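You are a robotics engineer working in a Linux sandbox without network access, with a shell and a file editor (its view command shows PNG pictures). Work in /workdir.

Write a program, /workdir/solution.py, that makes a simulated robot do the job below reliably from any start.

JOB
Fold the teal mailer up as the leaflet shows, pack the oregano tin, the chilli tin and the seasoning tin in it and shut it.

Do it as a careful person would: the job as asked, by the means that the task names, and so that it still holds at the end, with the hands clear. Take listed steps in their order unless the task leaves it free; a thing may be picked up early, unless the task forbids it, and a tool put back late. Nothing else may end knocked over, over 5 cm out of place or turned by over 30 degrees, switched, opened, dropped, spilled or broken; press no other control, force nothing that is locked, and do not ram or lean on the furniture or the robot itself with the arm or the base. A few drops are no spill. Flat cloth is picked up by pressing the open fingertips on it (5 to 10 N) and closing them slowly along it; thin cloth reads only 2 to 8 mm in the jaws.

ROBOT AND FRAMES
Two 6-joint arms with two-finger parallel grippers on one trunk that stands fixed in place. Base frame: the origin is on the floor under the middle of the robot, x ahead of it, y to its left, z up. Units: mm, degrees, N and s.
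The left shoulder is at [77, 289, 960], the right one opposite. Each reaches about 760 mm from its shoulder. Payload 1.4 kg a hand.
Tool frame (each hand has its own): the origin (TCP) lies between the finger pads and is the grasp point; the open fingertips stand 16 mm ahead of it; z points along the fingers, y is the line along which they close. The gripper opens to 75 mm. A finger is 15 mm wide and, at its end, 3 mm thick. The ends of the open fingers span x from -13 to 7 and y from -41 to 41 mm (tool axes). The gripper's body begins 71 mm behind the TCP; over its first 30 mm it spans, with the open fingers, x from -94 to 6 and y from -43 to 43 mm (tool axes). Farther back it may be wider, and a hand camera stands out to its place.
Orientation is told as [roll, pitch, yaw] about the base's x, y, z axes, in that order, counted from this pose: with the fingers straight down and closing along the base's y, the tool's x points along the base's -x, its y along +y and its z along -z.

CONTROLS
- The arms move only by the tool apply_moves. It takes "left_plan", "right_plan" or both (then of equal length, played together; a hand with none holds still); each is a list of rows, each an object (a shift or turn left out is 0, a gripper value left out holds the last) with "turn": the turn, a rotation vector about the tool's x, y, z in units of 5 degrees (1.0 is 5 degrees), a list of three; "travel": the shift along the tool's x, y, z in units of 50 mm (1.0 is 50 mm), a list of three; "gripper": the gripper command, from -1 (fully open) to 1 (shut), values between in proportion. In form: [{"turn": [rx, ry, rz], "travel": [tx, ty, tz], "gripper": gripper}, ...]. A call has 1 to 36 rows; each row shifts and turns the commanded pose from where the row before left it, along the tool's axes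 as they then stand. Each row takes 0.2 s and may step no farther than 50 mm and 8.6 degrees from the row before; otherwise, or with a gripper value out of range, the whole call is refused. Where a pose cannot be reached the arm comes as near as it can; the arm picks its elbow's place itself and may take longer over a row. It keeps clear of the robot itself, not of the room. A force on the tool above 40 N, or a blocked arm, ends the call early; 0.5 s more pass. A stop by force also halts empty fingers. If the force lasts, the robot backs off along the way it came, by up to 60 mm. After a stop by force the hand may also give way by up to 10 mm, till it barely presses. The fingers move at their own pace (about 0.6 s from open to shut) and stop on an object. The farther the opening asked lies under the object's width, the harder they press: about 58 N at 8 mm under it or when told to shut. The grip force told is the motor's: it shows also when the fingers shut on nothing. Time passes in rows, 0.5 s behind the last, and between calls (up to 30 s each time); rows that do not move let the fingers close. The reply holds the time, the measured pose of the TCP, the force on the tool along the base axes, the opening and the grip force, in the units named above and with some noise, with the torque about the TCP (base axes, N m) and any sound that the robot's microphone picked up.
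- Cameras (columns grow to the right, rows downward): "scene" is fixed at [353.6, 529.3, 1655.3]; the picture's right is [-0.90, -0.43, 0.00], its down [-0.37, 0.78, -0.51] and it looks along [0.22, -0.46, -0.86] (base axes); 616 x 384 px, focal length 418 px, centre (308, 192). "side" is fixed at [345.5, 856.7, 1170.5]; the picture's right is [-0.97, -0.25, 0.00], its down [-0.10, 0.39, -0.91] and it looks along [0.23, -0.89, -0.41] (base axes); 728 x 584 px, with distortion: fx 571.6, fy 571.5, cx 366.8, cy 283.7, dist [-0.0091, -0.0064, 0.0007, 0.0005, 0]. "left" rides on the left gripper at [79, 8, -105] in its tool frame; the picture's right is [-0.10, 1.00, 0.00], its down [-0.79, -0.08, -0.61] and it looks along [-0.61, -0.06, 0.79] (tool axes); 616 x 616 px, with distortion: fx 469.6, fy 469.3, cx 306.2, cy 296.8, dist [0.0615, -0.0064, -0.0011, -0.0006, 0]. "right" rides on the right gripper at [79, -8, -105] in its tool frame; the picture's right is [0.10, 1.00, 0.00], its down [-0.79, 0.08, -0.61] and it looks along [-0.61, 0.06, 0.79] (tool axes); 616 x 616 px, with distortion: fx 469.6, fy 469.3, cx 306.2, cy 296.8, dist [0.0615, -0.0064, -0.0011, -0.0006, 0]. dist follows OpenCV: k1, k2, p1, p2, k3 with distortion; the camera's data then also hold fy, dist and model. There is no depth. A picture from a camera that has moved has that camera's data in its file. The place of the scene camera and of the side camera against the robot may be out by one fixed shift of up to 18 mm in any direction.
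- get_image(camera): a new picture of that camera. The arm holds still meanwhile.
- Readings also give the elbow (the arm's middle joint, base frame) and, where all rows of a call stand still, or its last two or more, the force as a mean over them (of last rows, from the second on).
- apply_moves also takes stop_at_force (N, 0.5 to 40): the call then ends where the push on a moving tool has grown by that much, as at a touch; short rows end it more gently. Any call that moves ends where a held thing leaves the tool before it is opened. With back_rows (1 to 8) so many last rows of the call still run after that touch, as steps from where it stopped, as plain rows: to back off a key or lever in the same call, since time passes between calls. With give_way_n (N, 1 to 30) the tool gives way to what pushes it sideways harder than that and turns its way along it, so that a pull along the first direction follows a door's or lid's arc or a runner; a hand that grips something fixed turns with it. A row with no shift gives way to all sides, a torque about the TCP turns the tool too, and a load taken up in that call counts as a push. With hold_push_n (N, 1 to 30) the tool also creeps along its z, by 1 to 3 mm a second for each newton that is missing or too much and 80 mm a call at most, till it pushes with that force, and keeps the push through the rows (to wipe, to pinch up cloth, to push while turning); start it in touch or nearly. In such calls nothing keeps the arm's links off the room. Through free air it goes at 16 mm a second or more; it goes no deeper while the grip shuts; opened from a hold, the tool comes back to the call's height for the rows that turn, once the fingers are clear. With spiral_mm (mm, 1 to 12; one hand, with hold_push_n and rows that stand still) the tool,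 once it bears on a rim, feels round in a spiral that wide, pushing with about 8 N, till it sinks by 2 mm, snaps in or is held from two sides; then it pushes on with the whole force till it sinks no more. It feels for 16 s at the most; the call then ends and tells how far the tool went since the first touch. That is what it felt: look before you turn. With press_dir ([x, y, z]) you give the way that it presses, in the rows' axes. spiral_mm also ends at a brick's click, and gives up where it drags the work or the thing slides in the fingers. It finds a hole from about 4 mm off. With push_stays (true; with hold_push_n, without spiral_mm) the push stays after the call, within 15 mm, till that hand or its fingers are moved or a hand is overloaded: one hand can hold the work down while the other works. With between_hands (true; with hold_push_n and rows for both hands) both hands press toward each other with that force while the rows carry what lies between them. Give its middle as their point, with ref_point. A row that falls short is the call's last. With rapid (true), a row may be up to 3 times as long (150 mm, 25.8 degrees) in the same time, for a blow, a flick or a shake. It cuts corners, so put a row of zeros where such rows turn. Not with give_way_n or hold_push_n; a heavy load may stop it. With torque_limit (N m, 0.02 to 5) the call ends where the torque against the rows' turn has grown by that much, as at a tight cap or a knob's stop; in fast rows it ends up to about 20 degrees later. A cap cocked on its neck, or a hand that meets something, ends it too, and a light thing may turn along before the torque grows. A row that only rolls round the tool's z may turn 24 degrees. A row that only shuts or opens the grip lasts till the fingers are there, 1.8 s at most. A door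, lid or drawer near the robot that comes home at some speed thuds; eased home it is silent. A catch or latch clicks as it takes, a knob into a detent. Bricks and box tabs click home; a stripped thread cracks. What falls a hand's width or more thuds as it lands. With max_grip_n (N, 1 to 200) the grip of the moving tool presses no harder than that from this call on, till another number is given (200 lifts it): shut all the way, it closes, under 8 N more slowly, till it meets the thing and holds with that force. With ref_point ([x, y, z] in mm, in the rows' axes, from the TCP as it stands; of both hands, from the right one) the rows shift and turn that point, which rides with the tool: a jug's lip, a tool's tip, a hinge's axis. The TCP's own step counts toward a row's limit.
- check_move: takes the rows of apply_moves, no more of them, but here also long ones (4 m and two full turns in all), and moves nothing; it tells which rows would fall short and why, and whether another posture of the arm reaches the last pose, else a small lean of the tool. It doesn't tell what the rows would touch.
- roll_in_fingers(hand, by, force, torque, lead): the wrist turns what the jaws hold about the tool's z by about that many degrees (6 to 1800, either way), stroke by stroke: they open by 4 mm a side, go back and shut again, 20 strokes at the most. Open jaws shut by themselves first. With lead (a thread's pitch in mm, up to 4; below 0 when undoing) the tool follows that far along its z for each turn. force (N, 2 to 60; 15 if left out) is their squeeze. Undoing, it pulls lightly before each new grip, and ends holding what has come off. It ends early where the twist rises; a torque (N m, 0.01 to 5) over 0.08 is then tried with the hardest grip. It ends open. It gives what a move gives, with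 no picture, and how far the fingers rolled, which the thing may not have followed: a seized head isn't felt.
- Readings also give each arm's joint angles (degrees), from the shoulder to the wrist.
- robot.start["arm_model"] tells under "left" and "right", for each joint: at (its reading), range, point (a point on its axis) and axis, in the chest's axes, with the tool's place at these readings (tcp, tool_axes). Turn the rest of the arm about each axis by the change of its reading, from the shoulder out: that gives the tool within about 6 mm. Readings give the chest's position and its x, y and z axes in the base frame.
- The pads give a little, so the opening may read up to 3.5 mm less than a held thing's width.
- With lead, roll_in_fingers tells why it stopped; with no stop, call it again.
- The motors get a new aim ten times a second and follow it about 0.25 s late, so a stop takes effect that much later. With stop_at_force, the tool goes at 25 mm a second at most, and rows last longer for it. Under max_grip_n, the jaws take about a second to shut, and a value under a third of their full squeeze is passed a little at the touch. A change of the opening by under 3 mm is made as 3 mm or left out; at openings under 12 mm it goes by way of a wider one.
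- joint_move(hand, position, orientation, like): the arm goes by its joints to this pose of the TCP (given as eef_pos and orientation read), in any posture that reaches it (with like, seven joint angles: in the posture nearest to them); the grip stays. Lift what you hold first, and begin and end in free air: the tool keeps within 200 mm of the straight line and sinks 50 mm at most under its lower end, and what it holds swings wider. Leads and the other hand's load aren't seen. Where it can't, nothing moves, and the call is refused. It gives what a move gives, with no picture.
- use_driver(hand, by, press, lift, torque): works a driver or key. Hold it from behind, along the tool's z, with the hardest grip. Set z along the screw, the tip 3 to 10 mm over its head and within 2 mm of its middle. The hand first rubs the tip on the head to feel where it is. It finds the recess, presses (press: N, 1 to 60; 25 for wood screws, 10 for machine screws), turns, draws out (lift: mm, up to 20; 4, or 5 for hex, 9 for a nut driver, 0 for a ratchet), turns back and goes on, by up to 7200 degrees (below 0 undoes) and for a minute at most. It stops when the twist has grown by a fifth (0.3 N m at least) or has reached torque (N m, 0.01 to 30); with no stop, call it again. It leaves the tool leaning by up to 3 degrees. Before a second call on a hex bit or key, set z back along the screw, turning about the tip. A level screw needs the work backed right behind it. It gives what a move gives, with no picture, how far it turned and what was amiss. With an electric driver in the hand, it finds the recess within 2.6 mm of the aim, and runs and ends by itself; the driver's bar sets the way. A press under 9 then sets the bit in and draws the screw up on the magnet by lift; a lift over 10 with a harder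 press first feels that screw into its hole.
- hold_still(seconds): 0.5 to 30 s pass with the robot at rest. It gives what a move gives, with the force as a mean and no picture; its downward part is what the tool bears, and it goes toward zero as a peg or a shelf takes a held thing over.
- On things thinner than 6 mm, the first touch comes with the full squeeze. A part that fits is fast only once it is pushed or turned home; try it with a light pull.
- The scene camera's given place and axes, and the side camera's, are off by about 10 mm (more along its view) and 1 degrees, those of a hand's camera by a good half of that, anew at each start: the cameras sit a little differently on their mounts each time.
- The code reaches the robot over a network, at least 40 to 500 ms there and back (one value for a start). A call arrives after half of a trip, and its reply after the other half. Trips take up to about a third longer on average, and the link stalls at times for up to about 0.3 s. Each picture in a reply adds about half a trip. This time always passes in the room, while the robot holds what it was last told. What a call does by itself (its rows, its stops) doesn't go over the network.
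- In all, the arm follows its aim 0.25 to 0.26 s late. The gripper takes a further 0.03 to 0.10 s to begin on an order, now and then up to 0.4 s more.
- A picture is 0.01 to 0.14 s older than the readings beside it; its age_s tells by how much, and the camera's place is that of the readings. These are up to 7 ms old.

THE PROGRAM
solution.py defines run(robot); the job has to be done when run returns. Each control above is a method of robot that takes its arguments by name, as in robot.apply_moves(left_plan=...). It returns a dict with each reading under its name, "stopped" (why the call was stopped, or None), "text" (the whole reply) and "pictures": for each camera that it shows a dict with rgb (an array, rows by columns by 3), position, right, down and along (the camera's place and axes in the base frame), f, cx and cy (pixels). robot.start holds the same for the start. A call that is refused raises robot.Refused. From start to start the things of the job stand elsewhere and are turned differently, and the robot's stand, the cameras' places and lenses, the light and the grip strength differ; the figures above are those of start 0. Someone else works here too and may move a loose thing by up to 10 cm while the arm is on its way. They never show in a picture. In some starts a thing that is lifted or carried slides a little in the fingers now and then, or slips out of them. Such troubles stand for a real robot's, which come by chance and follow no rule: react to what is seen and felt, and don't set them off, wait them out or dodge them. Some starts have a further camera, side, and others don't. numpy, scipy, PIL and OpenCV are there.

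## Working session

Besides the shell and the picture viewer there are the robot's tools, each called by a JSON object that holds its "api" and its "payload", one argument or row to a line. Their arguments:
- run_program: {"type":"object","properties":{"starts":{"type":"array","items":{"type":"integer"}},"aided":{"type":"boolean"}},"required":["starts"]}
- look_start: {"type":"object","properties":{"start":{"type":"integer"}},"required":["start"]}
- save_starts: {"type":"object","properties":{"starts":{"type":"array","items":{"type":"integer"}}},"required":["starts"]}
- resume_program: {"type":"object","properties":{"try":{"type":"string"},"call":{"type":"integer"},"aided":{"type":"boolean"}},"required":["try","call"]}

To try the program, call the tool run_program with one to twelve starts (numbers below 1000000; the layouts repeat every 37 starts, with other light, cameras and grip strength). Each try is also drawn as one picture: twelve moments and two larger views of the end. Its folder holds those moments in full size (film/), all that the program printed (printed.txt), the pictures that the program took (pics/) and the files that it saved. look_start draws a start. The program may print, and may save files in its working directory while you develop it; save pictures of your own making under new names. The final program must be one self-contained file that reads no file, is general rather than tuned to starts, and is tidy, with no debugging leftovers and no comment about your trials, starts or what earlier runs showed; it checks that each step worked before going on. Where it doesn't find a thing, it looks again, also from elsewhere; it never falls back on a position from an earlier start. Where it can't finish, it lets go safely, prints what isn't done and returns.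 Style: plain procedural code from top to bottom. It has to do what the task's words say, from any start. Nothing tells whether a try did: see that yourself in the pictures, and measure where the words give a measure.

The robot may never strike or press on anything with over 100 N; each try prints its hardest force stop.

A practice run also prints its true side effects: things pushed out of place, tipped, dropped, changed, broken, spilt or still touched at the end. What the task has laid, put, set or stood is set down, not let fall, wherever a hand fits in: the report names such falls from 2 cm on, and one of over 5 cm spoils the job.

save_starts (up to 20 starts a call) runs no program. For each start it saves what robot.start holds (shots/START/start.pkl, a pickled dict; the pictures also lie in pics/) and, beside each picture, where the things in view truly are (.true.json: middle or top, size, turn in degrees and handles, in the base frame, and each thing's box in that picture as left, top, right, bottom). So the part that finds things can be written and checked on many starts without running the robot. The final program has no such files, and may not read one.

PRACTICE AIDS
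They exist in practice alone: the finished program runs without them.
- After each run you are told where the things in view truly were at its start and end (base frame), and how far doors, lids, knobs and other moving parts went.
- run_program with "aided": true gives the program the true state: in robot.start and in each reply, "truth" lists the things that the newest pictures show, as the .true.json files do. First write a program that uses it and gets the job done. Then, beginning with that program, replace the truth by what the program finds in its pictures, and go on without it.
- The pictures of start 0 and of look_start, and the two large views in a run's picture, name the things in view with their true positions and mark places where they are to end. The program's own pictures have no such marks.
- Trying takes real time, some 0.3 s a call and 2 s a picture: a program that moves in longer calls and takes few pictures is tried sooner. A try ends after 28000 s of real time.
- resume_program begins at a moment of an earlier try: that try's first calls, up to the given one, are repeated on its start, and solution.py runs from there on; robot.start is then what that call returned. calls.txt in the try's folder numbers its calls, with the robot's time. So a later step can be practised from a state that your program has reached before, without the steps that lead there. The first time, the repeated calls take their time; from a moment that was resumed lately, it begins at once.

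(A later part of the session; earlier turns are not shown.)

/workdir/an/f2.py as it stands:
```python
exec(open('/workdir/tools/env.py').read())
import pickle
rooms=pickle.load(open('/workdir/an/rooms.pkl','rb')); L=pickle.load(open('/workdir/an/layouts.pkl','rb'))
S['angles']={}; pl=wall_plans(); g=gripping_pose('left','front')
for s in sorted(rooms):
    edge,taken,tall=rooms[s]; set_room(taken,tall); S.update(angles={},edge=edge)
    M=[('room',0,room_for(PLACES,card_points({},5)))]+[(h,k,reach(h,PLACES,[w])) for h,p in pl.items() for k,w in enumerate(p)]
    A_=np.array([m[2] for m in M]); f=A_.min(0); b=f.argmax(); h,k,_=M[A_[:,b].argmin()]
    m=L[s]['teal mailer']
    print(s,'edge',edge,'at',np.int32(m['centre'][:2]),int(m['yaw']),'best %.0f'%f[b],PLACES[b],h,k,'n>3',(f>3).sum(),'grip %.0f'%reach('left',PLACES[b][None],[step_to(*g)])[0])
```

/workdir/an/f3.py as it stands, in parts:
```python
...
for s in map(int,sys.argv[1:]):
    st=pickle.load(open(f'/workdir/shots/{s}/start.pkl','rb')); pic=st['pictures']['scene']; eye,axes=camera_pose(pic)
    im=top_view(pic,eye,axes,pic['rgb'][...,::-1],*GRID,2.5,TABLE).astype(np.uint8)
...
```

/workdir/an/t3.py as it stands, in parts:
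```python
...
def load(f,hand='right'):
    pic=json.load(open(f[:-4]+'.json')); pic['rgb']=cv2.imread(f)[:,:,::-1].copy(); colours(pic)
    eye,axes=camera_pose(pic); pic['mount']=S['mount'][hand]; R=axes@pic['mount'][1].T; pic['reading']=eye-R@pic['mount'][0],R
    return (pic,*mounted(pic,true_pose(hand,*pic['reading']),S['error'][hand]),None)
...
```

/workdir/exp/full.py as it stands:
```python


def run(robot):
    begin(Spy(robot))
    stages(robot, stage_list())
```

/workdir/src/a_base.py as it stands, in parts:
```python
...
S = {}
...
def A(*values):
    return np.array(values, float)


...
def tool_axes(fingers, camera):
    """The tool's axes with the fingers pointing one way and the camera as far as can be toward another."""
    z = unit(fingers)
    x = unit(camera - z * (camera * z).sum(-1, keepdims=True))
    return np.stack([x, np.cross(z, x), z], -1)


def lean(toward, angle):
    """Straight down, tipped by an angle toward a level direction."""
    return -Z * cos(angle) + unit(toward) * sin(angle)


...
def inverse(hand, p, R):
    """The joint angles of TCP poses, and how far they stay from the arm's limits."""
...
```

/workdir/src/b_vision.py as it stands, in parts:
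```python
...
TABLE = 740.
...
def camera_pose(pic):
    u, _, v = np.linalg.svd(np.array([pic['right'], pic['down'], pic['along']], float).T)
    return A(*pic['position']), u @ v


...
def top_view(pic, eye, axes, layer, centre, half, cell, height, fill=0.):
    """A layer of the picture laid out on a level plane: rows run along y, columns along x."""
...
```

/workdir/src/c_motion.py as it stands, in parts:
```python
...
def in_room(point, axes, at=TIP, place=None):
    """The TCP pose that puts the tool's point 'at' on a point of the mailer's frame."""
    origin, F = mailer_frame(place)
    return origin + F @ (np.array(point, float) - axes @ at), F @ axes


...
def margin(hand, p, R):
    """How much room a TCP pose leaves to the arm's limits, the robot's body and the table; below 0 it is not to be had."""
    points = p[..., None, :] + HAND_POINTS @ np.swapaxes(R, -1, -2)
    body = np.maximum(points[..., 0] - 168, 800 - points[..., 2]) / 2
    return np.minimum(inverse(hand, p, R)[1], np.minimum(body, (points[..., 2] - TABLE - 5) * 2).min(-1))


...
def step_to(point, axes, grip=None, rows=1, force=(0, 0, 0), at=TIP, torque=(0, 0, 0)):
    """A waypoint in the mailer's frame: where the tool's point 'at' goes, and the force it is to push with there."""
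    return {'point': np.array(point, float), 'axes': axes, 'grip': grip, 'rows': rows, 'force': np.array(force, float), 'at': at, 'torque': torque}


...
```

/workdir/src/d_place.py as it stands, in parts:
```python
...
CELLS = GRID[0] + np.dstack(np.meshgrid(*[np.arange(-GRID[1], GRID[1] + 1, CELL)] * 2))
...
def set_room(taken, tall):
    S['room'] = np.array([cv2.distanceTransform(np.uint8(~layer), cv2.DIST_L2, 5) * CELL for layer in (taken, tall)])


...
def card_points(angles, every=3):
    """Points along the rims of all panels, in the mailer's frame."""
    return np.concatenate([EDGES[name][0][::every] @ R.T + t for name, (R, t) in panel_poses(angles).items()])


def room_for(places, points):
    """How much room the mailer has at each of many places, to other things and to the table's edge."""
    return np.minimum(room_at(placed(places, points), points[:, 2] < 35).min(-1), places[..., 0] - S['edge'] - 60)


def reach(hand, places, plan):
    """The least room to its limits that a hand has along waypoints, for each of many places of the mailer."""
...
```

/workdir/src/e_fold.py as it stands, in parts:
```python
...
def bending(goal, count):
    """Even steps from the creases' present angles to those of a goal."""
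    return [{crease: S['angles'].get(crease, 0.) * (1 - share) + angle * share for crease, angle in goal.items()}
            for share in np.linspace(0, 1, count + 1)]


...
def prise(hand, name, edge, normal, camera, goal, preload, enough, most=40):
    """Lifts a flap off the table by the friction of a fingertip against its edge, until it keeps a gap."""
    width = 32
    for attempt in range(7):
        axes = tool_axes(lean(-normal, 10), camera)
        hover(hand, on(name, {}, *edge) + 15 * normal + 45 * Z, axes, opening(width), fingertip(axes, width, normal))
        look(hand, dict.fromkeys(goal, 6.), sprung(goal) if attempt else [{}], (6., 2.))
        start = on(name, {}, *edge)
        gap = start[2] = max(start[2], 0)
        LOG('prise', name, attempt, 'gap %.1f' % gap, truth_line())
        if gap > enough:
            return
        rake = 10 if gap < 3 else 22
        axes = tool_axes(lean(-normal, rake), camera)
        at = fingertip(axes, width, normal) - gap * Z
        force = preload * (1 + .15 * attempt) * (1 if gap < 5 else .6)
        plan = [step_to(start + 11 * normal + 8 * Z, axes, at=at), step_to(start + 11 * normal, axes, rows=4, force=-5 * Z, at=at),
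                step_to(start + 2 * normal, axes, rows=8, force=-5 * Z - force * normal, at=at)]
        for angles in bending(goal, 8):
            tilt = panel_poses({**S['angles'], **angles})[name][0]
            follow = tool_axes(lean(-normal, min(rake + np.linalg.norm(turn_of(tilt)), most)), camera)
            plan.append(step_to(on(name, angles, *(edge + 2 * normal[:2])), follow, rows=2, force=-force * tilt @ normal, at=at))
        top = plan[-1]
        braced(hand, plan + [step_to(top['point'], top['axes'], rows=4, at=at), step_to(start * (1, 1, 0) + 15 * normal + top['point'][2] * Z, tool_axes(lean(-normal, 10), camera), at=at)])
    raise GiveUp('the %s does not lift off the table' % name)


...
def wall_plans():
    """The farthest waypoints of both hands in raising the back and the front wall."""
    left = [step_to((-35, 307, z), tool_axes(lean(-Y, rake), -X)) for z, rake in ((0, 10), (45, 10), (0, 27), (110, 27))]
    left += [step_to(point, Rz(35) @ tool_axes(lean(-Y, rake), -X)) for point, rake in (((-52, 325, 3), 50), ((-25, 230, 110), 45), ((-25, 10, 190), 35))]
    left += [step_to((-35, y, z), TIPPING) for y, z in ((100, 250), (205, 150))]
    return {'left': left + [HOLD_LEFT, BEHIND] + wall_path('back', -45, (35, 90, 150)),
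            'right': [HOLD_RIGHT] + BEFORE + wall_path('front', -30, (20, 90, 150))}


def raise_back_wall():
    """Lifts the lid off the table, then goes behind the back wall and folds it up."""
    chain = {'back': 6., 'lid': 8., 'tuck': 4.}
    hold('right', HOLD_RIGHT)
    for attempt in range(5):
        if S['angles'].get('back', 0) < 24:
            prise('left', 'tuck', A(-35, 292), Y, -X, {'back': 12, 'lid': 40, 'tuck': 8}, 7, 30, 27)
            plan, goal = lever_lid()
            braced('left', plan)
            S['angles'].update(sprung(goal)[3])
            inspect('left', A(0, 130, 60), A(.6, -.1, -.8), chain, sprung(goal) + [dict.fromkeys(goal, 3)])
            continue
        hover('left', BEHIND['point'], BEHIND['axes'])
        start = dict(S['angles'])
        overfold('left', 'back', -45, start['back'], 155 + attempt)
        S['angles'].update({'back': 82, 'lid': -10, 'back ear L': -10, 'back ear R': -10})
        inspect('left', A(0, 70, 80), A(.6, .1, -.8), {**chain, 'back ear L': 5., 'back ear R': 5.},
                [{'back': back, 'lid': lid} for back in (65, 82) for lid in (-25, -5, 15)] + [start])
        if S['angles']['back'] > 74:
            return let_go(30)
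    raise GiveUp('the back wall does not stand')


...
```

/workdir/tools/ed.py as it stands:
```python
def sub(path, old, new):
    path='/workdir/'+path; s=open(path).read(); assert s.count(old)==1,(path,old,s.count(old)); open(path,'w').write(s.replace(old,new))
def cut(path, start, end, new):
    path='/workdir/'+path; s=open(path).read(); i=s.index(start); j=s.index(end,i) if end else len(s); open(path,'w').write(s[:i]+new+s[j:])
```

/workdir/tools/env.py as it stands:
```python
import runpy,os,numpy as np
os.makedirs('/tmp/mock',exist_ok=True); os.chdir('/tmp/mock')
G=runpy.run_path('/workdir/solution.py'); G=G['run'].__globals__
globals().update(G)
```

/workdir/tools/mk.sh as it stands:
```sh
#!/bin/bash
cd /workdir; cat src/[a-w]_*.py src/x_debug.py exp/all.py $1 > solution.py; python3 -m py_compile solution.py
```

View /workdir/view/a.png

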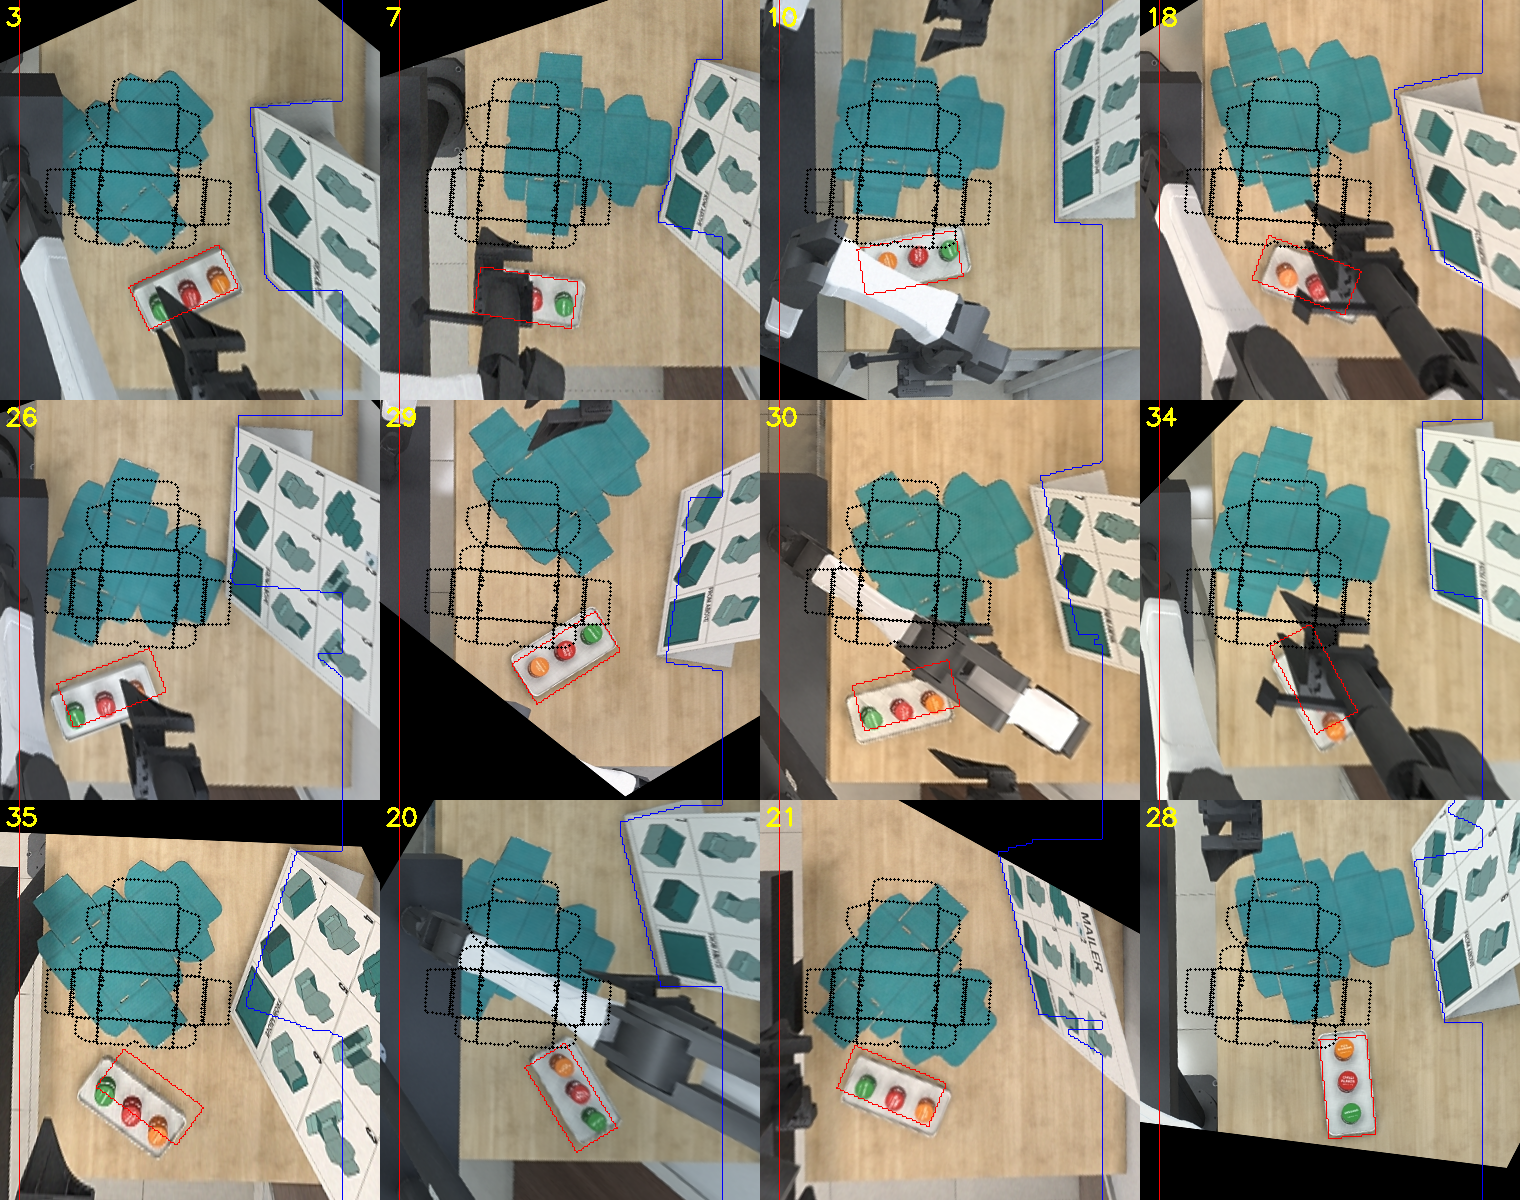

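```bash
cd /workdir && grep -l prise runs/*/log.txt | tail -5; f=$(grep -l prise runs/*/log.txt | tail -1); grep -A14 '^prise' $f | cut -c1-200 | head -60
```

```text
runs/029_start12/log.txt
runs/031_start12/log.txt
prise tuck 0 gap 14.3 M[414 143 741] y-19 t0 lid=5
#92 t206 L[-36.1 264.2  42.3] F[ 4.  7. -1.] w32 R[-32.9 -28.7  -4. ] F[ 1. -3. 18.] w0 | M[414 143 741] y-19 t0 back=3 lid=12 
#93 t211 L[-36.1 282.5 145. ] F[-12.  -8.  -3.] w32 R[-33.8 -30.2  -5.3] F[-0. -3. 16.] w0 | M[414 143 741] y-19 t0 lid=7 
#94 t213 L[-33.4 289.9  67.8] F[6. 6. 0.] w32 | M[414 143 741] y-19 t0 lid=7 
#95 look 82/96 moved [0.2 0.8 0.1] sd [1.9 1.2 0.3] back=-0(0.6) lid=8(1.0) tuck=1(1.8) | M[414 143 741] y-19 t0 lid=7
prise tuck 1 gap 22.0 M[414 143 741] y-19 t0 lid=7
#96 t219 L[-39.3 251.6  41. ] F[ 8.  9. -2.] w32 R[-32.9 -29.6  -4. ] F[ 1. -2. 17.] w0 | M[414 143 741] y-19 t0 back=4 lid=15 
#97 t224 L[-36.3 283.9 139.4] F[10.  7.  1.] w32 R[-34.1 -30.7  -5.3] F[ 0. -2. 15.] w0 | M[414 143 741] y-19 t0 lid=8 
#98 t225 L[-36.3 289.   76.9] F[7. 4. 0.] w32 | M[414 143 741] y-19 t0 lid=8 
#99 t226 L[-37.4 288.3  68.4] F[-2. -1.  0.] w32 | M[414 143 741] y-19 t0 lid=8 
#100 look 84/102 moved [-0.2 -0.6  0. ] sd [1.9 1.2 0.3] back=1(0.6) lid=9(1.0) tuck=0(1.5) | M[414 143 741] y-19 t0 lid=8
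prise tuck 2 gap 28.4 M[414 143 741] y-19 t0 lid=8
#101 t232 L[-35.2 254.8  34.5] F[ 2.  4. -1.] w32 R[-32.8 -28.5  -3.6] F[ 1. -2. 16.] w0 | M[414 143 741] y-19 t0 back=2 lid=14 
#102 t236 L[-35.9 283.7 127.5] F[-9. -8. -3.] w32 R[-33.8 -30.6  -5.1] F[ 1.  0. 16.] w0 | M[414 143 741] y-19 t0 back=2 lid=8 
#103 t238 L[-32.9 288.1  75.4] F[-8. -6.  1.] w32 | M[414 143 741] y-19 t0 back=2 lid=8 
#104 look 86/104 moved [-0.   0.5  0.1] sd [1.9 1.3 0.3] back=2(0.7) lid=9(1.0) tuck=1(1.6) | M[414 143 741] y-19 t0 back=2 lid=8
prise tuck 3 gap 32.4 M[414 143 741] y-19 t0 back=2 lid=8
STATE a call 104
#105 t241 L[-54.5 311.2  54.6] F[ 3.  7. -0.] w0 | M[414 143 741] y-19 t0 back=2 lid=8 
#106 t243 L[-44.1 325.9   2.1] F[2. 2. 2.] w0 R[-33.9 -31.3  -5.3] F[-2. -5. 16.] w0 | M[414 143 741] y-19 t0 back=2 lid=8 
   aim [-54.3 309.9   6. ]
#107 t244 L[-28.3 272.1   0.9] F[ 7. 12. -4.] w0 R[-33.8 -31.1  -4.9] F[-0.  0. 17.] w0 | M[414 143 741] y-19 t0 back=2 lid=9 
   aim [-26.6 270.3   6. ]
#108 pic ('side',) M[414 143 741] y-19 t0 back=2 lid=9
#109 t246 L[-27.3 272.    1.4] F[ 2.  3. -1.] w0 R[-33.9 -31.1  -4.9] F[ 2. -0. 17.] w0 | M[414 143 741] y-19 t0 back=2 lid=9 
   aim [-26.6 270.3   6. ]
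#110 t248 L[-26.6 258.3  55.8] F[ 3.  5. -1.] w0 R[-33.9 -30.9  -4.7] F[ 2.  1. 17.] w0 | M[414 143 741] y-19 t0 back=9 lid=17 
   aim [-26.6 255.2  61.2]
#111 t249 L[-25.4 229.4 107.1] F[ 6. 10. -2.] w0 R[-33.9 -31.   -4.8] F[ 1.  1. 18.] w0 | M[414 143 741] y-19 t0 back=16 lid=26 tuck=3 
   aim [-26.6 226.9 110.7]
#112 t250 L[-26.7 193.5 145.4] F[ 3.  6. -0.] w0 R[-34.1 -30.9  -5. ] F[ 1. -3. 18.] w0 | M[414 143 741] y-19 t0 back=26 lid=32 tuck=4 
```

```bash
cd /workdir && cat > /tmp/p1.py <<'EOF'
exec(open('/workdir/tools/ed.py').read())
sub('src/e_fold.py', "for z, rake in ((0, 10), (45, 10), (0, 27), (110, 27))]", "for y, z, rake in ((307, 0, 10), (307, 70, 10), (303, 0, 27), (268, 93, 27))]")
sub('src/e_fold.py', "step_to((-35, 307, z), tool_axes(lean(-Y, rake), -X))", "step_to((-35, y, z), tool_axes(lean(-Y, rake), -X))")
sub('src/e_fold.py', "{'back': 12, 'lid': 40, 'tuck': 8}", "{'back': 7, 'lid': 22, 'tuck': 4}")
sub('src/e_fold.py', "for angles in bending(goal, 8):", "for angles in bending(goal, 5):")
EOF
python3 /tmp/p1.py && tools/mk.sh exp/full.py && cat > an/f4.py <<'EOF'
exec(open('/workdir/tools/env.py').read())
S.update(angles={},edge=0); set_room(CELLS[...,0]<0,CELLS[...,0]<0)
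pl=wall_plans()
for place in ((380,170,-5),(390,200,-5),(390,200,5),(360,200,-10),(400,230,0),(360,100,-10)):
    print(place)
    for h,p in pl.items():
        for k,w in enumerate(p):
            P,R=in_room(w['point'],w['axes'],w['at'],A(*place)); q,m=inverse(h,P,R); mm=margin(h,P,R)
            if mm<10: print('   ',h,k,w['point'].round(),q.round(),'%.0f %.0f'%(m,mm))
EOF
python3 an/f4.py
```

```text
(380, 170, -5)
(390, 200, -5)
    left 3 [-35. 268.  93.] [-34.  51.  67.  80.  69. -42.] 8 8
(390, 200, 5)
    left 4 [-52. 325.   3.] [-61.  59.  87.  58.  44. -31.] 30 -3
    left 10 [-70. 205.  16.] [-50.  48. 112.  47.  40. -33.] 38 -5
(360, 200, -10)
    left 3 [-35. 268.  93.] [-33.  50.  68.  81.  71. -47.] 7 7
    left 4 [-52. 325.   3.] [-53.  76.  51.  82.  47. -39.] 6 6
    right 1 [ -30. -165.   30.] [ 37.  36. 133. -31.  59.  59.] 42 7
    right 2 [ -30. -150.    5.] [ 39.  43. 130. -35.  60.  61.] 45 8
(400, 230, 0)
    left 3 [-35. 268.  93.] [-39.  51.  66.  80.  69. -42.] 8 8
(360, 100, -10)
    right 1 [ -30. -165.   30.] [ 20.  31. 143. -25.  49.  42.] 32 7
    right 2 [ -30. -150.    5.] [ 23.  38. 141. -32.  50.  45.] 34 8
```

```bash
cd /workdir && python3 an/f2.py | awk '{print $0}' | cut -c1-110
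```

```text
0 edge 242.0 at [430 158] -112 best 19 [395.  15. -11.] left 4 n>3 84 grip 1
1 edge 182.0 at [365  45] -31 best 18 [470.  45.  10.] right 2 n>3 63 grip 49
2 edge 152.0 at [377 174] -46 best 19 [395.   0. -11.] left 4 n>3 148 grip 1
3 edge 137.0 at [309 145] -46 best 1 [380.  90. -18.] right 1 n>3 0 grip -8
4 edge 272.0 at [411 109] -91 best 15 [380.  90. -11.] right 1 n>3 33 grip -7
5 edge 207.0 at [403 215] -89 best 15 [380.  90. -11.] right 1 n>3 12 grip -7
6 edge 242.0 at [449  67] -105 best 19 [395.   0. -11.] left 4 n>3 164 grip 1
7 edge 242.0 at [470 219] -95 best 0 [365.   0. -11.] room 0 n>3 0 grip -13
8 edge 242.0 at [437 240] -65 best 18 [440.  90.   3.] room 0 n>3 59 grip 30
9 edge 192.0 at [419 217] -64 best 7 [365.  90. -11.] right 1 n>3 1 grip -13
10 edge 237.0 at [346 259] -97 best 0 [365.   0. -11.] room 0 n>3 0 grip -13
11 edge 232.0 at [380 200] -69 best 19 [395.  60. -11.] left 4 n>3 57 grip 1
12 edge 242.0 at [379  58] -66 best 19 [395.  45. -11.] left 4 n>3 165 grip 1
13 edge 192.0 at [402 106] -124 best 15 [455. 120.  10.] right 0 n>3 15 grip 42
14 edge 192.0 at [417 237] -113 best 15 [380.  90. -11.] right 1 n>3 15 grip -7
15 edge 227.0 at [436 163] -67 best 15 [380.  75. -11.] right 1 n>3 12 grip -7
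16 edge 242.0 at [404 169] -121 best 15 [395.  75. -11.] room 0 n>3 22 grip 1
17 edge 182.0 at [335 258] -79 best 15 [380.  90. -11.] right 1 n>3 14 grip -7
18 edge 77.0 at [355 300] -74 best 0 [365.   0. -11.] room 0 n>3 0 grip -13
19 edge 187.0 at [375  60] -120 best 16 [455. 105.  10.] left 4 n>3 24 grip 42
20 edge 177.0 at [327 234] -112 best 3 [365.  90.  -4.] left 10 n>3 0 grip -11
21 edge 137.0 at [364 181] -133 best 2 [470. 105.  17.] right 1 n>3 0 grip 54
22 edge 277.0 at [459  67] -123 best 19 [395.   0. -11.] left 4 n>3 251 grip 1
23 edge 192.0 at [388 127] 172 best 19 [395.   0. -11.] left 4 n>3 142 grip 1
24 edge 142.0 at [409 164] -90 best 18 [395.  90.  -4.] left 10 n>3 23 grip 4
25 edge 227.0 at [407 233] -32 best 15 [395.  75. -11.] room 0 n>3 30 grip 1
26 edge 137.0 at [325 221] -110 best 0 [365.   0. -11.] room 0 n>3 0 grip -13
27 edge 132.0 at [304  -9] -100 best 18 [395.  60.  -4.] left 10 n>3 48 grip 4
28 edge 212.0 at [436 248] -77 best 5 [410. 105.   3.] room 0 n>3 2 grip 15
29 edge 182.0 at [460 338] -52 best 0 [365.   0. -11.] room 0 n>3 0 grip -13
30 edge -43.0 at [459 200] -61 best 0 [365.   0. -11.] room 0 n>3 0 grip -13
31 edge 147.0 at [333 223] -105 best 19 [395.  60. -11.] left 4 n>3 62 grip 1
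32 edge 312.0 at [476 210] -94 best 11 [395.  90.  -4.] room 0 n>3 9 grip 4
33 edge 227.0 at [398 148] -82 best 19 [395.  60. -11.] left 4 n>3 109 grip 1
34 edge 177.0 at [375 304] -106 best 0 [365.   0. -11.] room 0 n>3 0 grip -13
35 edge 187.0 at [360 177] -49 best 0 [365.   0. -11.] room 0 n>3 0 grip -13
36 edge 232.0 at [449 128] -55 best 19 [395.  45. -11.] left 4 n>3 73 grip 1
```

```bash
cd /workdir && cat > an/f5.py <<'EOF'
exec(open('/workdir/tools/env.py').read())
import pickle,sys
rooms=pickle.load(open('/workdir/an/rooms.pkl','rb')); L=pickle.load(open('/workdir/an/layouts.pkl','rb'))
S['angles']={}; pl=wall_plans()
edge,taken,tall=rooms[10]; set_room(taken,tall); S.update(edge=edge)
print([ (y,taken[(y-80+600)//5,(400-500+600)//5],tall[(y-80+600)//5,(400-500+600)//5]) for y in range(480,680,20)])
P=A(390,200,-5)[None]
print(room_for(P,card_points({},5)),[(h,k,int(reach(h,P,[w])[0])) for h,p in pl.items() for k,w in enumerate(p)])
for s in range(37): print(s,[(n,np.int32(t['centre']).tolist(),np.int32(t.get('size',[0])).tolist()) for n,t in L[s].items() if 'mailer' not in n and 'tin' not in n and t['centre'][1]>400 and t['centre'][0]<700])
EOF
python3 an/f5.py | cut -c1-260
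```

```text
[(480, np.False_, np.False_), (500, np.False_, np.False_), (520, np.False_, np.False_), (540, np.False_, np.False_), (560, np.False_, np.False_), (580, np.False_, np.False_), (600, np.False_, np.False_), (620, np.True_, np.True_), (640, np.True_, np.True_), (6
[65.] [('left', 0, 25), ('left', 1, 24), ('left', 2, 0), ('left', 3, 8), ('left', 4, 0), ('left', 5, 15), ('left', 6, 32), ('left', 7, 24), ('left', 8, 29), ('left', 9, 42), ('left', 10, 15), ('left', 11, 24), ('left', 12, 35), ('left', 13, 40), ('right', 0, 3
0 []
1 []
2 []
3 []
4 []
5 []
6 []
7 []
8 []
9 []
10 []
11 []
12 []
13 []
14 []
15 []
16 []
17 []
18 []
19 []
20 []
21 []
22 []
23 []
24 []
25 []
26 []
27 []
28 []
29 []
30 []
31 []
32 []
33 []
34 []
35 []
36 []
```

```bash
cd /workdir && python3 - <<'EOF'
import pickle,numpy as np
L=pickle.load(open('/workdir/an/layouts.pkl','rb'))
print(sorted({n for s in range(37) for n in L[s] if 'mailer' not in n}))
EOF
cat > an/f3b.py <<'EOF'
exec(open('/workdir/tools/env.py').read())
import pickle,sys
tiles=[]
for s in range(37):
    st=pickle.load(open(f'/workdir/shots/{s}/start.pkl','rb')); pic=st['pictures']['scene']; eye,axes=camera_pose(pic)
    im=top_view(pic,eye,axes,pic['rgb'][...,::-1],A(450,650),350,4.,TABLE).astype(np.uint8)
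    im=np.ascontiguousarray(im[::-1][10:150]); 
    for y in (500,600,700): cv2.line(im,(0,int((1000-y)/4-10)),(12,int((1000-y)/4-10)),(0,0,255))
    cv2.putText(im,str(s),(15,15),0,.5,(0,255,255),2); tiles.append(im)
while len(tiles)%8: tiles.append(tiles[0]*0)
cv2.imwrite('/workdir/view/a.png',np.vstack([np.hstack(tiles[i:i+8]) for i in range(0,len(tiles),8)]))
EOF
python3 an/f3b.py
```

```text
['chilli tin', 'narrow packing tray', 'oregano tin', 'seasoning tin']
```

View /workdir/view/a.png

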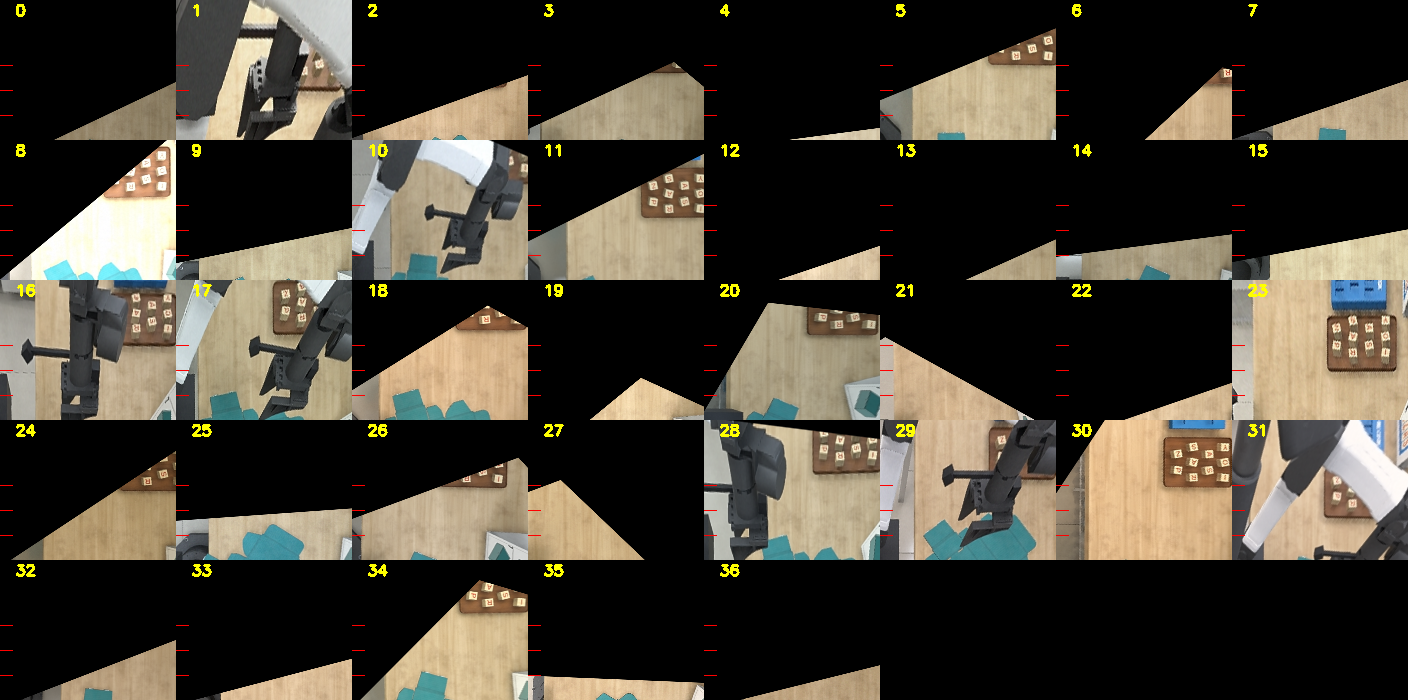

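```bash
cd /workdir && python3 - <<'EOF'
import pickle,numpy as np
exec(open('/workdir/tools/env.py').read())
r=pickle.load(open('/workdir/an/rooms.pkl','rb'))
for s,(e,a,b) in r.items():
    m=(CELLS[...,1]>590)&(CELLS[...,0]>100)&(CELLS[...,0]<600); a[m]=0;b[m]=0
    if s==18: e=150
    if s==30: e=225
    r[s]=(e,a,b)
pickle.dump(r,open('/workdir/an/rooms.pkl','wb'))
EOF
python3 an/f2.py | cut -c1-110
```

```text
0 edge 242.0 at [430 158] -112 best 19 [395.  15. -11.] left 4 n>3 196 grip 1
1 edge 182.0 at [365  45] -31 best 19 [470. 105.   3.] left 4 n>3 172 grip 45
2 edge 152.0 at [377 174] -46 best 19 [395.   0. -11.] left 4 n>3 250 grip 1
3 edge 137.0 at [309 145] -46 best 16 [425. 180.   3.] left 3 n>3 49 grip 23
4 edge 272.0 at [411 109] -91 best 19 [440. 135.   3.] left 4 n>3 142 grip 30
5 edge 207.0 at [403 215] -89 best 18 [395. 105.  -4.] left 10 n>3 78 grip 4
6 edge 242.0 at [449  67] -105 best 19 [395.   0. -11.] left 4 n>3 276 grip 1
7 edge 242.0 at [470 219] -95 best 16 [425. 180.   3.] left 3 n>3 54 grip 23
8 edge 242.0 at [437 240] -65 best 19 [410. 105.  -4.] left 4 n>3 170 grip 12
9 edge 192.0 at [419 217] -64 best 9 [380. 210.  -4.] left 3 n>3 30 grip -3
10 edge 237.0 at [346 259] -97 best 4 [410. 240.   3.] right 0 n>3 1 grip 15
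11 edge 232.0 at [380 200] -69 best 19 [395.  60. -11.] left 4 n>3 159 grip 1
12 edge 242.0 at [379  58] -66 best 19 [395.  45. -11.] left 4 n>3 277 grip 1
13 edge 192.0 at [402 106] -124 best 19 [440. 120.   3.] left 4 n>3 126 grip 30
14 edge 192.0 at [417 237] -113 best 15 [380.  90. -11.] right 1 n>3 80 grip -7
15 edge 227.0 at [436 163] -67 best 17 [425. 165.   3.] left 10 n>3 75 grip 23
16 edge 242.0 at [404 169] -121 best 18 [395. 135.  -4.] left 10 n>3 95 grip 4
17 edge 182.0 at [335 258] -79 best 18 [410. 120.  -4.] left 3 n>3 93 grip 12
18 edge 150 at [355 300] -74 best 7 [380. 225.  -4.] left 3 n>3 5 grip -3
19 edge 187.0 at [375  60] -120 best 19 [410. 105.  -4.] left 4 n>3 122 grip 12
20 edge 177.0 at [327 234] -112 best 12 [380. 135. -11.] left 3 n>3 32 grip -7
21 edge 137.0 at [364 181] -133 best 14 [425. 195.   3.] right 0 n>3 26 grip 23
22 edge 277.0 at [459  67] -123 best 19 [395.   0. -11.] left 4 n>3 363 grip 1
23 edge 192.0 at [388 127] 172 best 19 [395.   0. -11.] left 4 n>3 253 grip 1
24 edge 142.0 at [409 164] -90 best 18 [395.  90.  -4.] left 10 n>3 91 grip 4
25 edge 227.0 at [407 233] -32 best 19 [410. 105.  -4.] left 4 n>3 122 grip 12
26 edge 137.0 at [325 221] -110 best 9 [380. 210.  -4.] left 3 n>3 8 grip -3
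27 edge 132.0 at [304  -9] -100 best 18 [395.  60.  -4.] left 10 n>3 99 grip 4
28 edge 212.0 at [436 248] -77 best 18 [395. 135.  -4.] left 10 n>3 64 grip 4
29 edge 182.0 at [460 338] -52 best 9 [380. 210.  -4.] left 3 n>3 8 grip -3
30 edge 225 at [459 200] -61 best 16 [425. 180.   3.] left 3 n>3 44 grip 23
31 edge 147.0 at [333 223] -105 best 19 [395.  60. -11.] left 4 n>3 160 grip 1
32 edge 312.0 at [476 210] -94 best 18 [395. 105.  -4.] left 10 n>3 63 grip 4
33 edge 227.0 at [398 148] -82 best 19 [395.  60. -11.] left 4 n>3 214 grip 1
34 edge 177.0 at [375 304] -106 best 4 [410. 240.   3.] right 0 n>3 1 grip 15
35 edge 187.0 at [360 177] -49 best 14 [425. 195.   3.] right 0 n>3 27 grip 23
36 edge 232.0 at [449 128] -55 best 19 [395.  45. -11.] left 4 n>3 176 grip 1
```

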